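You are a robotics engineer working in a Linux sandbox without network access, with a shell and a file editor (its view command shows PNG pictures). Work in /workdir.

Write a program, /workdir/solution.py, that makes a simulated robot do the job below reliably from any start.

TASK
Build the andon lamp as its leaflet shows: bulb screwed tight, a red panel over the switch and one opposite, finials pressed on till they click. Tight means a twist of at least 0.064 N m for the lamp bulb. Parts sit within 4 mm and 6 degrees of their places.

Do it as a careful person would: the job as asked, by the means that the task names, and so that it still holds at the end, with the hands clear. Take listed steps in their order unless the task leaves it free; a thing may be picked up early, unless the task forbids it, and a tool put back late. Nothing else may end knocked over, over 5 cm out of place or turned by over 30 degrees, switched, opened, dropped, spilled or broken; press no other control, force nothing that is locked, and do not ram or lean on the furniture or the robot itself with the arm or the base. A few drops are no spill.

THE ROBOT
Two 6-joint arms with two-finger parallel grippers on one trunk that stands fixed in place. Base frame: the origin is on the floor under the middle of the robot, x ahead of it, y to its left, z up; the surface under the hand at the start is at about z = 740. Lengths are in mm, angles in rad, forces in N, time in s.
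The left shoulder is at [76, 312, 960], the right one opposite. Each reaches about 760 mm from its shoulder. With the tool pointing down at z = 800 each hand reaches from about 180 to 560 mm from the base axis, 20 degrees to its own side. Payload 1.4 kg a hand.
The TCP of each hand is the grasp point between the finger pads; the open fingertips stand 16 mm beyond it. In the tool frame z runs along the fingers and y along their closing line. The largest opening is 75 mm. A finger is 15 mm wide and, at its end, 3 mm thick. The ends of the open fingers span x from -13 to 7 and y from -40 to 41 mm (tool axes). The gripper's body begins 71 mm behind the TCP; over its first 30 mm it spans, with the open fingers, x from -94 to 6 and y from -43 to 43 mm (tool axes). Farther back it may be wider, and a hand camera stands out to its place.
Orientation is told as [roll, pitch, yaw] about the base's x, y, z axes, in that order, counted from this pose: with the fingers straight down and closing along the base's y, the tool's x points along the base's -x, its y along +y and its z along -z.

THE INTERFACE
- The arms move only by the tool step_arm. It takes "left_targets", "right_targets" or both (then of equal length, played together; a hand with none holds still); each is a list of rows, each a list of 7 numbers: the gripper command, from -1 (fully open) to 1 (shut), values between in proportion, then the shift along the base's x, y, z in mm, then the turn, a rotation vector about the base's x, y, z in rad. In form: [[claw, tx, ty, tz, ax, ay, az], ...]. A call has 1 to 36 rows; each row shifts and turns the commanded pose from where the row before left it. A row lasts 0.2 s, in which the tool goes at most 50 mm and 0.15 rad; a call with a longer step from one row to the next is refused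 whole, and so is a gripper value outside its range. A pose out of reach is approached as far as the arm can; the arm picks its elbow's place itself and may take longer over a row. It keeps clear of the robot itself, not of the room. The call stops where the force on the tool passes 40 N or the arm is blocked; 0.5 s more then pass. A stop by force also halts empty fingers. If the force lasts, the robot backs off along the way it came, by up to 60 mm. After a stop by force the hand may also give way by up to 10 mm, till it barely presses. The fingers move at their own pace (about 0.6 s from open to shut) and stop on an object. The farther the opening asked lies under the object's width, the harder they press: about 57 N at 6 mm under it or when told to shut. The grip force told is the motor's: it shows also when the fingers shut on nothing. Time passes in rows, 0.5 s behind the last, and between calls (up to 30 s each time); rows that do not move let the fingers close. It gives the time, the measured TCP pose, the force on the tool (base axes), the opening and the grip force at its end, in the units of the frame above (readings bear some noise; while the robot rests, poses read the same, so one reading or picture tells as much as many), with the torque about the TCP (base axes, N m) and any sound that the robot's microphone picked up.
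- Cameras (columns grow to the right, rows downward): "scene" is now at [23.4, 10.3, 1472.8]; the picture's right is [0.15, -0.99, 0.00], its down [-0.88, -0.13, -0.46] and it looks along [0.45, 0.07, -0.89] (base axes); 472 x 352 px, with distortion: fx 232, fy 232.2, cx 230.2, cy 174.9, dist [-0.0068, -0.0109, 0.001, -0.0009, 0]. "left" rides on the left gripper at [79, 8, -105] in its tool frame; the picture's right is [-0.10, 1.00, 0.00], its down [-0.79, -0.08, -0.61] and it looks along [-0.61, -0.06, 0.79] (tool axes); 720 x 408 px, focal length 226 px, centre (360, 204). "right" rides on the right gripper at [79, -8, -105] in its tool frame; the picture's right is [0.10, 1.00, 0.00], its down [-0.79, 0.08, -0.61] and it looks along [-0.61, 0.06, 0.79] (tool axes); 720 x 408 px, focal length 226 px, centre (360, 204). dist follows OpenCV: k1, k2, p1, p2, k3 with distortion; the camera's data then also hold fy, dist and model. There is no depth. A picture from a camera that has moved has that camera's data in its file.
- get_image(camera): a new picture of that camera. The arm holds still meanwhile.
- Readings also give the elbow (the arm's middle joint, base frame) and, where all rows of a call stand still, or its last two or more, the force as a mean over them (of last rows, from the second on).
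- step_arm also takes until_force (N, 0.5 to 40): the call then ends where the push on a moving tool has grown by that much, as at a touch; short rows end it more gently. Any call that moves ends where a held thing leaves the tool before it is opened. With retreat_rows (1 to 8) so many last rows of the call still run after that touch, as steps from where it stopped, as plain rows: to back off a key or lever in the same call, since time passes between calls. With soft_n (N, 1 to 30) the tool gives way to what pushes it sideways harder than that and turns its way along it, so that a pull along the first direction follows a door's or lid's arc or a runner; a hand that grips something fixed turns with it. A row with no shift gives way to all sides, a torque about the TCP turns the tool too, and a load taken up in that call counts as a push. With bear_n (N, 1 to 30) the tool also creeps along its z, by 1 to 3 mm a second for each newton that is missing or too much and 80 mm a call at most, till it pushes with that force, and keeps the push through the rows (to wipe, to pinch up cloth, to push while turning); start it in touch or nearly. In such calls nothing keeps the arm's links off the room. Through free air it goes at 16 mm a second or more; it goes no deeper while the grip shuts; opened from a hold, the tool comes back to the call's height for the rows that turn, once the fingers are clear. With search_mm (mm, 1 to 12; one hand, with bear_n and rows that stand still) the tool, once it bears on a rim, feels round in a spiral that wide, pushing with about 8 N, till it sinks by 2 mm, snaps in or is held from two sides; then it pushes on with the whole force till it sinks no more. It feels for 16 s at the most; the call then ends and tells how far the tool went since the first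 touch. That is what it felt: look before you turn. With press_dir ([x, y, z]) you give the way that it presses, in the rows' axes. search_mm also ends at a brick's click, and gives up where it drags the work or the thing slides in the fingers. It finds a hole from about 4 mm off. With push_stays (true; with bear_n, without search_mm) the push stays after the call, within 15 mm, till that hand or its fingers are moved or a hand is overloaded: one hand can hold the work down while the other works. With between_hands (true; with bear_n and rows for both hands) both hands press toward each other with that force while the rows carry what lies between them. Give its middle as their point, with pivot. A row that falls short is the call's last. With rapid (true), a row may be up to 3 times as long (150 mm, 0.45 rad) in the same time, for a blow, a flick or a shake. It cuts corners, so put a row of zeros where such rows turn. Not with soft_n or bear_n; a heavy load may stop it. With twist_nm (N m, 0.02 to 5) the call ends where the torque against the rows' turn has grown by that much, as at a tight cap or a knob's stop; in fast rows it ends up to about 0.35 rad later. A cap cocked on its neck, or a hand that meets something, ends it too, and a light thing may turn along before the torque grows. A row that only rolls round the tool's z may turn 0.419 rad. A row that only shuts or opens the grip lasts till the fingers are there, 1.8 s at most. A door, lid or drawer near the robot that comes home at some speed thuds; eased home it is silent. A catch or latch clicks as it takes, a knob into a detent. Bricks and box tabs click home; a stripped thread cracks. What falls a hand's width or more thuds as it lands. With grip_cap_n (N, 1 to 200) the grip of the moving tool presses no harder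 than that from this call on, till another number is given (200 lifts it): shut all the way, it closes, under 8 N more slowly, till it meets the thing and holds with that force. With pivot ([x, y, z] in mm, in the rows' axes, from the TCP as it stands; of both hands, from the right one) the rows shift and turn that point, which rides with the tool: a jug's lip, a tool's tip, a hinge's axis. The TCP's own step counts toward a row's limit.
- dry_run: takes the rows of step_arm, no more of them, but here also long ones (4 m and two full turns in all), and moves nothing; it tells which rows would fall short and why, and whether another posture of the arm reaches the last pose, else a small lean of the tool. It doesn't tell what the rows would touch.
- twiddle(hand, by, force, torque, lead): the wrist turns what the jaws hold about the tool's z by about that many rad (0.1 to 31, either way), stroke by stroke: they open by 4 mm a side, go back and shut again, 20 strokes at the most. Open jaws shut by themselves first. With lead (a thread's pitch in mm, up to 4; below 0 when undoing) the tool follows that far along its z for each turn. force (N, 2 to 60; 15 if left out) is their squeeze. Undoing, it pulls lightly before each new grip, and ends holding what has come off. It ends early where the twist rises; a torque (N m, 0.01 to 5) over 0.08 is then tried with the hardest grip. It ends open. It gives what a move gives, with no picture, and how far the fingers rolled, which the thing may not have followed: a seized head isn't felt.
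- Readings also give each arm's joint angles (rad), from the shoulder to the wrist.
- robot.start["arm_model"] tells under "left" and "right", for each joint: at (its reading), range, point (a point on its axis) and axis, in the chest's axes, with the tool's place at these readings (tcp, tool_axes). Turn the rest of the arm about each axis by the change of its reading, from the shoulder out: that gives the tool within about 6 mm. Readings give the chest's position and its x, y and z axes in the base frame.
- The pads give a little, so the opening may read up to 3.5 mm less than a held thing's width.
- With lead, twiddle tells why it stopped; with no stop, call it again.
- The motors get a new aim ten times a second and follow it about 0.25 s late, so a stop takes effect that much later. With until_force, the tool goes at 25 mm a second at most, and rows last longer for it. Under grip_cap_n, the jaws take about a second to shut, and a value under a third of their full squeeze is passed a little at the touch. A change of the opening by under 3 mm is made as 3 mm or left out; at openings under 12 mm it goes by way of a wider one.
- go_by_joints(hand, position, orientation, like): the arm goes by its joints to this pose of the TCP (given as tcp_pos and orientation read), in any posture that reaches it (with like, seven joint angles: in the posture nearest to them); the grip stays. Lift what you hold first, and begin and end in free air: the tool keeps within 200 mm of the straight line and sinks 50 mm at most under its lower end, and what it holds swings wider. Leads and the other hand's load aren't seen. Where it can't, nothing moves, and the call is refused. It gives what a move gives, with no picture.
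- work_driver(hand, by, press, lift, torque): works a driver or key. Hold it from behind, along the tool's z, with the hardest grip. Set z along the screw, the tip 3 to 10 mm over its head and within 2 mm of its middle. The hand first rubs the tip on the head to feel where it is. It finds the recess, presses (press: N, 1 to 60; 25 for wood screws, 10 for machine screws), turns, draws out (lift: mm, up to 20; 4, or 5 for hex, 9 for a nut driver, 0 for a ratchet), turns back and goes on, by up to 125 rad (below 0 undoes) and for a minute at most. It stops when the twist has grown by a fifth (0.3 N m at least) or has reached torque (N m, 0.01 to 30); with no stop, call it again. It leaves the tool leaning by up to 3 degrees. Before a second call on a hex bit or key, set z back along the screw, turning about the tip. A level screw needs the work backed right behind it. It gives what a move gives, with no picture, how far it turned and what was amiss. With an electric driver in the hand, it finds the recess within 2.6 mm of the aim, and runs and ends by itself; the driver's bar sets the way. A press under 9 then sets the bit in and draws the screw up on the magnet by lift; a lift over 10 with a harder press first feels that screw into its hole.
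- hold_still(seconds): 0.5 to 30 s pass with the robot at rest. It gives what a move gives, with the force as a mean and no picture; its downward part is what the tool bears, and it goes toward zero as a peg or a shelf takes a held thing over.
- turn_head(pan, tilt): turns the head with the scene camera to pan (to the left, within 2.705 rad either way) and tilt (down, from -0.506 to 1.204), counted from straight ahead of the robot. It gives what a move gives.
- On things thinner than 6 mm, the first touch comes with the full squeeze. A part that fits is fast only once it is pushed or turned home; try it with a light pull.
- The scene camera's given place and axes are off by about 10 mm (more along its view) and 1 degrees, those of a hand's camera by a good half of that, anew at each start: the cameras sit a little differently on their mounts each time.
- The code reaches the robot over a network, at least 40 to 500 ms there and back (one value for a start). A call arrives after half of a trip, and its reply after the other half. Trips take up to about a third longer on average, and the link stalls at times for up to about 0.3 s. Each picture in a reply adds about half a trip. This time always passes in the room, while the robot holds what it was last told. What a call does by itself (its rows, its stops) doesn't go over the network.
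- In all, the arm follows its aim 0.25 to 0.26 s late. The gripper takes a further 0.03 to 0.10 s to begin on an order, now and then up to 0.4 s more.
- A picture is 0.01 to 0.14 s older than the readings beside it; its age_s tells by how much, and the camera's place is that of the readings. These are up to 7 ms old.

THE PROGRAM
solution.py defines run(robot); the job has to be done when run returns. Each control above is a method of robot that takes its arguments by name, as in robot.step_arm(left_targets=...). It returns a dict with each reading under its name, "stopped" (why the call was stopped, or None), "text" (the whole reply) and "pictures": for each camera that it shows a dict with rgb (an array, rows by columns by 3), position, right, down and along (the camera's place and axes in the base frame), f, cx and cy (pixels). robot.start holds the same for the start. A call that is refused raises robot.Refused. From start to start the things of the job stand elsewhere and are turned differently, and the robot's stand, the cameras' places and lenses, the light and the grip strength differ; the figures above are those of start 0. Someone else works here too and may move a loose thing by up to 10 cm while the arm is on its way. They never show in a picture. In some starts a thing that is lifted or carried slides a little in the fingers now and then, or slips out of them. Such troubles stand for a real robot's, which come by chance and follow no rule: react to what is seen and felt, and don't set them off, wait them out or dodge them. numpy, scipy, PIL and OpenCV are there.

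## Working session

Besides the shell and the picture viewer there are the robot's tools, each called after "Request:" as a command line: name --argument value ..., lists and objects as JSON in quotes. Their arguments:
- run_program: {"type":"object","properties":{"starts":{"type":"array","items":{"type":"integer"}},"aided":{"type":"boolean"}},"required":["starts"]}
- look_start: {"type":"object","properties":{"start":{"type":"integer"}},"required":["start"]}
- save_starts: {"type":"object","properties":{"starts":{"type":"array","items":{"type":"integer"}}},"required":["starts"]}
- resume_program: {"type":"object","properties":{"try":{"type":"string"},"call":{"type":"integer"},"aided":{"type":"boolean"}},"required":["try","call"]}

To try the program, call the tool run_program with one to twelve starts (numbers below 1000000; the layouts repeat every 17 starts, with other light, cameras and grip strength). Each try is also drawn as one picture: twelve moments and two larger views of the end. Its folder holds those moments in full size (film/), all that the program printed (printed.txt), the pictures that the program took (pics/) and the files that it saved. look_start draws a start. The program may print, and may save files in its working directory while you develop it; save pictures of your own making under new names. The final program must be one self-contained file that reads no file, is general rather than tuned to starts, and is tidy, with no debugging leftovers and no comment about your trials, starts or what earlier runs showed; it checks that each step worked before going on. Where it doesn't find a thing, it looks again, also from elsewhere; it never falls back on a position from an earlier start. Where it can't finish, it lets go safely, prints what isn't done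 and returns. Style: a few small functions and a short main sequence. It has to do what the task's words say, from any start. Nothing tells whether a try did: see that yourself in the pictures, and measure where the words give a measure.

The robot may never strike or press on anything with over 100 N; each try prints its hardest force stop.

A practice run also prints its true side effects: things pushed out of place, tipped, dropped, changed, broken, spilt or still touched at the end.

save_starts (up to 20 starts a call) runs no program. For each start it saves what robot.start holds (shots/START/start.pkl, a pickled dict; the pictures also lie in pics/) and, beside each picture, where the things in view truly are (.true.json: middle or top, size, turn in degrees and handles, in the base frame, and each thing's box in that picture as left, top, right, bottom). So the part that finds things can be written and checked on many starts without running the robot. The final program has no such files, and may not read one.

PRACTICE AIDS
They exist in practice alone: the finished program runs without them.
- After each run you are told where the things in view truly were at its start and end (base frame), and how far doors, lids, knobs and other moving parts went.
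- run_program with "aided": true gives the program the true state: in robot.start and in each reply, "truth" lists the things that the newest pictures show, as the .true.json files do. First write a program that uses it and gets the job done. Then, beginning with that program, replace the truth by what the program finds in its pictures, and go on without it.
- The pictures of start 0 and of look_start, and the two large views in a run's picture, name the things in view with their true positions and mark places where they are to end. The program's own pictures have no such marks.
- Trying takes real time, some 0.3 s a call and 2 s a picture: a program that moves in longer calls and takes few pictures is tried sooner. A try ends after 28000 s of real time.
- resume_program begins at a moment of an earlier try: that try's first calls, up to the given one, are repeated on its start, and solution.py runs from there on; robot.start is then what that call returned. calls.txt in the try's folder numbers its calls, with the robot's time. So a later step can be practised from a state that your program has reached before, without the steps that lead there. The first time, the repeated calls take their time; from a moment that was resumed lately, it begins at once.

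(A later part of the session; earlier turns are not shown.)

Request:
run_program --starts '[81,91,93,69,84,86,94,80]' --aided true

```text
start 81: the program ran to its end; ended at 939 s after 292 calls; force stops 0; side effects: an panel1 is still touched; picture: runs/026_start81/film.png
truly, at the start (base frame, mm): battery pack middle [270.0, -195.0, 759.0], turned 171.0 degrees; bulb holder middle [448.0, -220.0, 766.0], turned 100.0 degrees; lamp post middle [515.0, -120.0, 839.0], turned -90.0 degrees; red lamp panel middle [283.0, 220.0, 813.0], turned -90.0 degrees; plain rail middle [390.0, 325.0, 756.0], turned 0.0 degrees; lamp post middle [515.0, -180.0, 839.0], turned -90.0 degrees; cream lamp panel middle [353.0, 220.0, 813.0], turned -90.0 degrees; plain rail middle [316.0, 401.0, 756.0], turned -177.0 degrees; lamp post middle [515.0, -240.0, 839.0], turned -90.0 degrees; red lamp panel middle [423.0, 220.0, 813.0], turned -90.0 degrees; lipped rail middle [383.0, 533.0, 751.0], turned 31.0 degrees; lamp post middle [515.0, -300.0, 839.0], turned -90.0 degrees; cream lamp panel middle [493.0, 220.0, 813.0], turned -90.0 degrees; lipped rail middle [390.0, 460.0, 762.0], turned 0.0 degrees; lamp bulb middle [562.0, -239.0, 767.0], turned 86.0 degrees; brass finial middle [345.0, -220.0, 760.0], turned -104.0 degrees
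truly, at the end (base frame, mm): battery pack middle [270.0, -195.0, 759.0], turned 171.0 degrees; bulb holder middle [448.0, -220.0, 766.0], turned 100.0 degrees; lamp post middle [496.0, 105.0, 855.0], turned -90.0 degrees; red lamp panel middle [491.0, 58.0, 990.0], turned -89.0 degrees; plain rail middle [390.0, 325.0, 756.0], turned 0.0 degrees; lamp post middle [495.0, -5.0, 855.0], turned -90.0 degrees; cream lamp panel middle [353.0, 220.0, 813.0], turned -90.0 degrees; plain rail middle [316.0, 401.0, 756.0], turned -177.0 degrees; lamp post middle [515.0, -240.0, 839.0], turned -90.0 degrees; red lamp panel middle [423.0, 220.0, 813.0], turned -90.0 degrees; lamp post middle [515.0, -300.0, 839.0], turned -90.0 degrees; cream lamp panel middle [493.0, 220.0, 813.0], turned -90.0 degrees; lamp bulb middle [562.0, -239.0, 767.0], turned 81.0 degrees; brass finial middle [551.0, -138.0, 760.0], turned -135.0 degrees; brass finial middle [345.0, -220.0, 760.0], turned -104.0 degrees; brass finial middle [272.0, -136.0, 760.0], turned -179.0 degrees

start 91: the program ran to its end; ended at 966 s after 303 calls; force stops 0; side effects: an panel3 is still touched; picture: runs/026_start91/film.png
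truly, at the start (base frame, mm): battery pack middle [242.0, -128.0, 759.0], turned 178.0 degrees; bulb holder middle [379.0, -188.0, 766.0], turned -59.0 degrees; lamp post middle [515.0, -120.0, 839.0], turned -90.0 degrees; red lamp panel middle [283.0, 220.0, 813.0], turned -90.0 degrees; plain rail middle [390.0, 325.0, 756.0], turned 0.0 degrees; lamp post middle [515.0, -180.0, 839.0], turned -90.0 degrees; cream lamp panel middle [353.0, 220.0, 813.0], turned -90.0 degrees; plain rail middle [351.0, 372.0, 756.0], turned 179.0 degrees; lamp post middle [515.0, -240.0, 839.0], turned -90.0 degrees; red lamp panel middle [423.0, 220.0, 813.0], turned -90.0 degrees; lipped rail middle [499.0, 469.0, 762.0], turned 40.0 degrees; lamp post middle [515.0, -300.0, 839.0], turned -90.0 degrees; cream lamp panel middle [493.0, 220.0, 813.0], turned -90.0 degrees; lipped rail middle [332.0, 528.0, 749.0], turned -179.0 degrees; lamp bulb middle [455.0, -323.0, 767.0], turned -14.0 degrees; brass finial middle [582.0, -16.0, 748.0], turned -71.0 degrees
truly, at the end (base frame, mm): battery pack middle [242.0, -128.0, 759.0], turned 178.0 degrees; bulb holder middle [379.0, -188.0, 766.0], turned -59.0 degrees; lamp post middle [493.0, 107.0, 855.0], turned -89.0 degrees; red lamp panel middle [283.0, 220.0, 813.0], turned -90.0 degrees; plain rail middle [390.0, 325.0, 756.0], turned 0.0 degrees; lamp post middle [495.0, -3.0, 855.0], turned -89.0 degrees; cream lamp panel middle [353.0, 220.0, 813.0], turned -90.0 degrees; plain rail middle [351.0, 372.0, 756.0], turned 179.0 degrees; lamp post middle [515.0, -240.0, 839.0], turned -90.0 degrees; red lamp panel middle [512.0, 62.0, 980.0], turned -93.0 degrees; lipped rail middle [499.0, 469.0, 762.0], turned 40.0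 degrees; lamp post middle [515.0, -300.0, 839.0], turned -90.0 degrees; cream lamp panel middle [493.0, 220.0, 813.0], turned -90.0 degrees; lamp bulb middle [458.0, -322.0, 767.0], turned 17.0 degrees; brass finial middle [587.0, -18.0, 748.0], turned -71.0 degrees; brass finial middle [362.0, -118.0, 760.0], turned -85.0 degrees

start 93: the program ran to its end; ended at 999 s after 286 calls; force stops 0; side effects: an panel1 is still touched; picture: runs/026_start93/film.png
truly, at the start (base frame, mm): battery pack middle [310.0, 69.0, 759.0], turned 75.0 degrees; bulb holder middle [398.0, -4.0, 766.0], turned -159.0 degrees; lamp post middle [565.0, -20.0, 839.0], turned -90.0 degrees; red lamp panel middle [333.0, 320.0, 813.0], turned -90.0 degrees; plain rail middle [495.0, 425.0, 756.0], turned 175.0 degrees; lamp post middle [565.0, -80.0, 839.0], turned -90.0 degrees; cream lamp panel middle [403.0, 320.0, 813.0], turned -90.0 degrees; plain rail middle [407.0, 476.0, 756.0], turned -8.0 degrees; lamp post middle [565.0, -140.0, 839.0], turned -90.0 degrees; red lamp panel middle [473.0, 320.0, 813.0], turned -90.0 degrees; lipped rail middle [485.0, 622.0, 749.0], turned -176.0 degrees; lamp post middle [565.0, -200.0, 839.0], turned -90.0 degrees; cream lamp panel middle [543.0, 320.0, 813.0], turned -90.0 degrees; lipped rail middle [440.0, 560.0, 762.0], turned 0.0 degrees; lamp bulb middle [494.0, -230.0, 767.0], turned 62.0 degrees; brass finial middle [369.0, 197.0, 760.0], turned -85.0 degrees
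truly, at the end (base frame, mm): battery pack middle [403.0, -108.0, 759.0], turned 60.0 degrees; bulb holder middle [398.0, -4.0, 766.0], turned -159.0 degrees; lamp post middle [518.0, 204.0, 855.0], turned -92.0 degrees; red lamp panel middle [516.0, 148.0, 992.0], turned -91.0 degrees; plain rail middle [495.0, 425.0, 756.0], turned 175.0 degrees; lamp post middle [515.0, 93.0, 855.0], turned -92.0 degrees; cream lamp panel middle [403.0, 320.0, 813.0], turned -90.0 degrees; plain rail middle [407.0, 476.0, 756.0], turned -8.0 degrees; lamp post middle [565.0, -140.0, 839.0], turned -90.0 degrees; red lamp panel middle [473.0, 320.0, 813.0], turned -90.0 degrees; lipped rail middle [485.0, 622.0, 749.0], turned -176.0 degrees; lamp post middle [565.0, -200.0, 839.0], turned -90.0 degrees; cream lamp panel middle [543.0, 320.0, 813.0], turned -90.0 degrees; lipped rail middle [440.0, 560.0, 762.0], turned 0.0 degrees; lamp bulb middle [497.0, -230.0, 767.0], turned -1.0 degrees; brass finial middle [543.0, 489.0, 760.0], turned -73.0 degrees
solution.py:2439: RuntimeWarning: divide by zero encountered in divide
  fix = pose(pinch, X * e[0][1] / move.hold['middle'][2]) @ pose(-pinch) @ T
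solution.py:2439: RuntimeWarning: invalid value encountered in divide
  fix = pose(pinch, X * e[0][1] / move.hold['middle'][2]) @ pose(-pinch) @ T
  r = _umath_linalg.det(a, signature=signature)
CRASH

start 69: the program ran to its end; ended at 1284 s after 377 calls; force stops 2, the hardest at 40 N; side effects: an panel1 is still touched; picture: runs/026_start69/film.png
truly, at the start (base frame, mm): battery pack middle [628.0, 41.0, 755.0], turned 91.0 degrees; bulb holder middle [306.0, -199.0, 766.0], turned -123.0 degrees; lamp post middle [565.0, -170.0, 839.0], turned -90.0 degrees; red lamp panel middle [333.0, 170.0, 813.0], turned -90.0 degrees; plain rail middle [389.0, 271.0, 756.0], turned -12.0 degrees; lamp post middle [565.0, -230.0, 839.0], turned -90.0 degrees; cream lamp panel middle [403.0, 170.0, 813.0], turned -90.0 degrees; plain rail middle [359.0, 419.0, 756.0], turned 172.0 degrees; lamp post middle [565.0, -290.0, 839.0], turned -90.0 degrees; red lamp panel middle [473.0, 170.0, 813.0], turned -90.0 degrees; lipped rail middle [563.0, 358.0, 762.0], turned -75.0 degrees; lamp post middle [565.0, -350.0, 839.0], turned -90.0 degrees; cream lamp panel middle [543.0, 170.0, 813.0], turned -90.0 degrees; lipped rail middle [427.0, 502.0, 751.0], turned -21.0 degrees; lamp bulb middle [326.0, -284.0, 767.0], turned 55.0 degrees; brass finial middle [448.0, 146.0, 760.0], turned 93.0 degrees
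truly, at the end (base frame, mm): battery pack middle [398.0, 324.0, 759.0], turned -65.0 degrees; bulb holder middle [306.0, -199.0, 766.0], turned -123.0 degrees; lamp post middle [518.0, 55.0, 855.0], turned -89.0 degrees; red lamp panel middle [516.0, -2.0, 987.0], turned -92.0 degrees; plain rail middle [389.0, 271.0, 756.0], turned -12.0 degrees; lamp post middle [520.0, -55.0, 855.0], turned -90.0 degrees; cream lamp panel middle [403.0, 170.0, 813.0], turned -90.0 degrees; plain rail middle [359.0, 419.0, 756.0], turned 172.0 degrees; lamp post middle [565.0, -290.0, 839.0], turned -90.0 degrees; red lamp panel middle [473.0, 170.0, 813.0], turned -90.0 degrees; lipped rail middle [563.0, 358.0, 762.0], turned -75.0 degrees; cream lamp panel middle [543.0, 170.0, 813.0], turned -90.0 degrees; lipped rail middle [427.0, 502.0, 751.0], turned -21.0 degrees; lamp bulb middle [326.0, -284.0, 767.0], turned 55.0 degrees; lamp plinth middle [460.0, -1.0, 769.0], turned -90.0 degrees; lamp parts board middle [450.0, 0.0, 755.0], turned -90.0 degrees
solution.py:2439: RuntimeWarning: divide by zero encountered in divide
  fix = pose(pinch, X * e[0][1] / move.hold['middle'][2]) @ pose(-pinch) @ T
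solution.py:2439: RuntimeWarning: invalid value encountered in divide
  fix = pose(pinch, X * e[0][1] / move.hold['middle'][2]) @ pose(-pinch) @ T
  r = _umath_linalg.det(a, signature=signature)
CRASH

start 84: the program ran to its end; ended at 1033 s after 317 calls; force stops 0; side effects: an panel1 is still touched; picture: runs/026_start84/film.png
truly, at the start (base frame, mm): battery pack middle [429.0, -64.0, 759.0], turned -109.0 degrees; bulb holder middle [296.0, 20.0, 766.0], turned 50.0 degrees; lamp post middle [565.0, -20.0, 839.0], turned -90.0 degrees; red lamp panel middle [333.0, 320.0, 813.0], turned -90.0 degrees; plain rail middle [440.0, 425.0, 756.0], turned 0.0 degrees; lamp post middle [565.0, -80.0, 839.0], turned -90.0 degrees; cream lamp panel middle [403.0, 320.0, 813.0], turned -90.0 degrees; plain rail middle [440.0, 470.0, 756.0], turned 0.0 degrees; lamp post middle [565.0, -140.0, 839.0], turned -90.0 degrees; red lamp panel middle [473.0, 320.0, 813.0], turned -90.0 degrees; lipped rail middle [503.0, 560.0, 762.0], turned -53.0 degrees; lamp post middle [565.0, -200.0, 839.0], turned -90.0 degrees; cream lamp panel middle [543.0, 320.0, 813.0], turned -90.0 degrees; lipped rail middle [404.0, 650.0, 751.0], turned -180.0 degrees; lamp bulb middle [320.0, -185.0, 767.0], turned 175.0 degrees; brass finial middle [642.0, 12.0, 749.0], turned 15.0 degrees
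truly, at the end (base frame, mm): battery pack middle [429.0, -64.0, 759.0], turned -109.0 degrees; bulb holder middle [296.0, 20.0, 766.0], turned 50.0 degrees; lamp post middle [400.0, -191.0, 760.0], turned -171.0 degrees; red lamp panel middle [500.0, 151.0, 989.0], turned 92.0 degrees; plain rail middle [440.0, 425.0, 756.0], turned 0.0 degrees; lamp post middle [499.0, 209.0, 855.0], turned -88.0 degrees; cream lamp panel middle [403.0, 320.0, 813.0], turned -90.0 degrees; plain rail middle [440.0, 470.0, 756.0], turned 0.0 degrees; lamp post middle [503.0, 98.0, 855.0], turned -87.0 degrees; red lamp panel middle [473.0, 320.0, 813.0], turned -90.0 degrees; lamp post middle [565.0, -200.0, 839.0], turned -90.0 degrees; cream lamp panel middle [543.0, 320.0, 813.0], turned -90.0 degrees; lipped rail middle [404.0, 650.0, 751.0], turned -180.0 degrees; lamp bulb middle [320.0, -182.0, 767.0], turned 87.0 degrees; brass finial middle [315.0, -100.0, 760.0], turned -131.0 degrees; brass finial middle [530.0, 55.0, 760.0], turned -159.0 degrees

start 86: the program ran to its end; ended at 1051 s after 333 calls; force stops 0; side effects: an panel1 is still touched; picture: runs/026_start86/film.png
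truly, at the start (base frame, mm): battery pack middle [628.0, 41.0, 755.0], turned 91.0 degrees; bulb holder middle [306.0, -199.0, 766.0], turned -123.0 degrees; lamp post middle [565.0, -170.0, 839.0], turned -90.0 degrees; red lamp panel middle [333.0, 170.0, 813.0], turned -90.0 degrees; plain rail middle [389.0, 271.0, 756.0], turned -12.0 degrees; lamp post middle [565.0, -230.0, 839.0], turned -90.0 degrees; cream lamp panel middle [403.0, 170.0, 813.0], turned -90.0 degrees; plain rail middle [359.0, 419.0, 756.0], turned 172.0 degrees; lamp post middle [565.0, -290.0, 839.0], turned -90.0 degrees; red lamp panel middle [473.0, 170.0, 813.0], turned -90.0 degrees; lipped rail middle [563.0, 358.0, 762.0], turned -75.0 degrees; lamp post middle [565.0, -350.0, 839.0], turned -90.0 degrees; cream lamp panel middle [543.0, 170.0, 813.0], turned -90.0 degrees; lipped rail middle [427.0, 502.0, 751.0], turned -21.0 degrees; lamp bulb middle [326.0, -284.0, 767.0], turned 55.0 degrees; brass finial middle [448.0, 146.0, 760.0], turned 93.0 degrees
truly, at the end (base frame, mm): battery pack middle [465.0, 350.0, 759.0], turned 40.0 degrees; bulb holder middle [306.0, -199.0, 766.0], turned -123.0 degrees; lamp post middle [513.0, 51.0, 855.0], turned -92.0 degrees; red lamp panel middle [508.0, -6.0, 989.0], turned -94.0 degrees; plain rail middle [389.0, 271.0, 756.0], turned -12.0 degrees; lamp post middle [509.0, -59.0, 855.0], turned -93.0 degrees; cream lamp panel middle [403.0, 170.0, 813.0], turned -90.0 degrees; plain rail middle [359.0, 419.0, 756.0], turned 172.0 degrees; lamp post middle [565.0, -290.0, 839.0], turned -90.0 degrees; red lamp panel middle [473.0, 170.0, 813.0], turned -90.0 degrees; lipped rail middle [563.0, 358.0, 762.0], turned -75.0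 degrees; lamp post middle [565.0, -350.0, 839.0], turned -90.0 degrees; cream lamp panel middle [543.0, 170.0, 813.0], turned -90.0 degrees; lipped rail middle [427.0, 502.0, 751.0], turned -21.0 degrees; lamp bulb middle [326.0, -284.0, 767.0], turned 55.0 degrees; brass finial middle [448.0, 146.0, 760.0], turned 93.0 degrees

start 94: the program ran to its end; ended at 1082 s after 349 calls; force stops 0; side effects: an panel1 is still touched; an panel1 does not stay where it was left; picture: runs/026_start94/film.png
truly, at the start (base frame, mm): battery pack middle [313.0, -56.0, 759.0], turned -167.0 degrees; bulb holder middle [391.0, -170.0, 766.0], turned -21.0 degrees; lamp post middle [565.0, -70.0, 839.0], turned -90.0 degrees; red lamp panel middle [333.0, 270.0, 813.0], turned -90.0 degrees; plain rail middle [440.0, 375.0, 756.0], turned 0.0 degrees; lamp post middle [565.0, -130.0, 839.0], turned -90.0 degrees; cream lamp panel middle [403.0, 270.0, 813.0], turned -90.0 degrees; plain rail middle [455.0, 620.0, 749.0], turned 152.0 degrees; lamp post middle [565.0, -190.0, 839.0], turned -90.0 degrees; red lamp panel middle [473.0, 270.0, 813.0], turned -90.0 degrees; lipped rail middle [440.0, 465.0, 762.0], turned 0.0 degrees; lamp post middle [565.0, -250.0, 839.0], turned -90.0 degrees; cream lamp panel middle [543.0, 270.0, 813.0], turned -90.0 degrees; lipped rail middle [440.0, 510.0, 762.0], turned 0.0 degrees; lamp bulb middle [484.0, -283.0, 767.0], turned 14.0 degrees; brass finial middle [428.0, -107.0, 760.0], turned -7.0 degrees
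truly, at the end (base frame, mm): battery pack middle [313.0, -56.0, 759.0], turned -167.0 degrees; bulb holder middle [391.0, -170.0, 766.0], turned -21.0 degrees; lamp post middle [504.0, 157.0, 855.0], turned -88.0 degrees; red lamp panel middle [505.0, 99.0, 998.0], turned -87.0 degrees; plain rail middle [440.0, 375.0, 756.0], turned 0.0 degrees; lamp post middle [507.0, 46.0, 855.0], turned -88.0 degrees; cream lamp panel middle [403.0, 270.0, 813.0], turned -90.0 degrees; plain rail middle [455.0, 620.0, 749.0], turned 152.0 degrees; lamp post middle [565.0, -190.0, 839.0], turned -90.0 degrees; red lamp panel middle [473.0, 270.0, 813.0], turned -90.0 degrees; lipped rail middle [440.0, 465.0, 762.0], turned 0.0 degrees; lamp post middle [565.0, -250.0, 839.0], turned -90.0 degrees; cream lamp panel middle [543.0, 270.0, 813.0], turned -90.0 degrees; lipped rail middle [440.0, 510.0, 762.0], turned 0.0 degrees; brass finial middle [428.0, -107.0, 760.0], turned -7.0 degrees; brass finial middle [415.0, -17.0, 760.0], turned -70.0 degrees

start 80: the program ran to its end; ended at 1272 s after 380 calls; force stops 0; side effects: an panel1 is still touched; picture: runs/026_start80/film.png
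truly, at the start (base frame, mm): battery pack middle [322.0, -86.0, 759.0], turned 9.0 degrees; bulb holder middle [291.0, -261.0, 766.0], turned 99.0 degrees; lamp post middle [565.0, -170.0, 839.0], turned -90.0 degrees; red lamp panel middle [333.0, 170.0, 813.0], turned -90.0 degrees; plain rail middle [440.0, 275.0, 756.0], turned 0.0 degrees; lamp post middle [565.0, -230.0, 839.0], turned -90.0 degrees; cream lamp panel middle [403.0, 170.0, 813.0], turned -90.0 degrees; plain rail middle [381.0, 322.0, 756.0], turned 5.0 degrees; lamp post middle [565.0, -290.0, 839.0], turned -90.0 degrees; red lamp panel middle [473.0, 170.0, 813.0], turned -90.0 degrees; lipped rail middle [344.0, 392.0, 762.0], turned -177.0 degrees; lamp post middle [565.0, -350.0, 839.0], turned -90.0 degrees; cream lamp panel middle [543.0, 170.0, 813.0], turned -90.0 degrees; lipped rail middle [368.0, 488.0, 754.0], turned 30.0 degrees; lamp bulb middle [423.0, -408.0, 767.0], turned -18.0 degrees; brass finial middle [362.0, 77.0, 760.0], turned 95.0 degrees
truly, at the end (base frame, mm): battery pack middle [377.0, -230.0, 759.0], turned 81.0 degrees; bulb holder middle [291.0, -261.0, 766.0], turned 99.0 degrees; lamp post middle [509.0, 58.0, 855.0], turned -84.0 degrees; red lamp panel middle [517.0, 5.0, 996.0], turned -84.0 degrees; plain rail middle [440.0, 275.0, 756.0], turned 0.0 degrees; lamp post middle [520.0, -52.0, 855.0], turned -84.0 degrees; cream lamp panel middle [403.0, 170.0, 813.0], turned -90.0 degrees; plain rail middle [381.0, 322.0, 756.0], turned 5.0 degrees; lamp post middle [565.0, -290.0, 839.0], turned -90.0 degrees; red lamp panel middle [473.0, 170.0, 813.0], turned -90.0 degrees; lipped rail middle [344.0, 392.0, 762.0], turned -177.0 degrees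; lamp post middle [565.0, -350.0, 839.0], turned -90.0 degrees; cream lamp panel middle [543.0, 170.0, 813.0], turned -90.0 degrees; lamp bulb middle [423.0, -408.0, 767.0], turned -18.0 degrees; brass finial middle [428.0, -174.0, 760.0], turned 151.0 degrees; brass finial middle [640.0, -131.0, 748.0], turned 86.0 degrees
```

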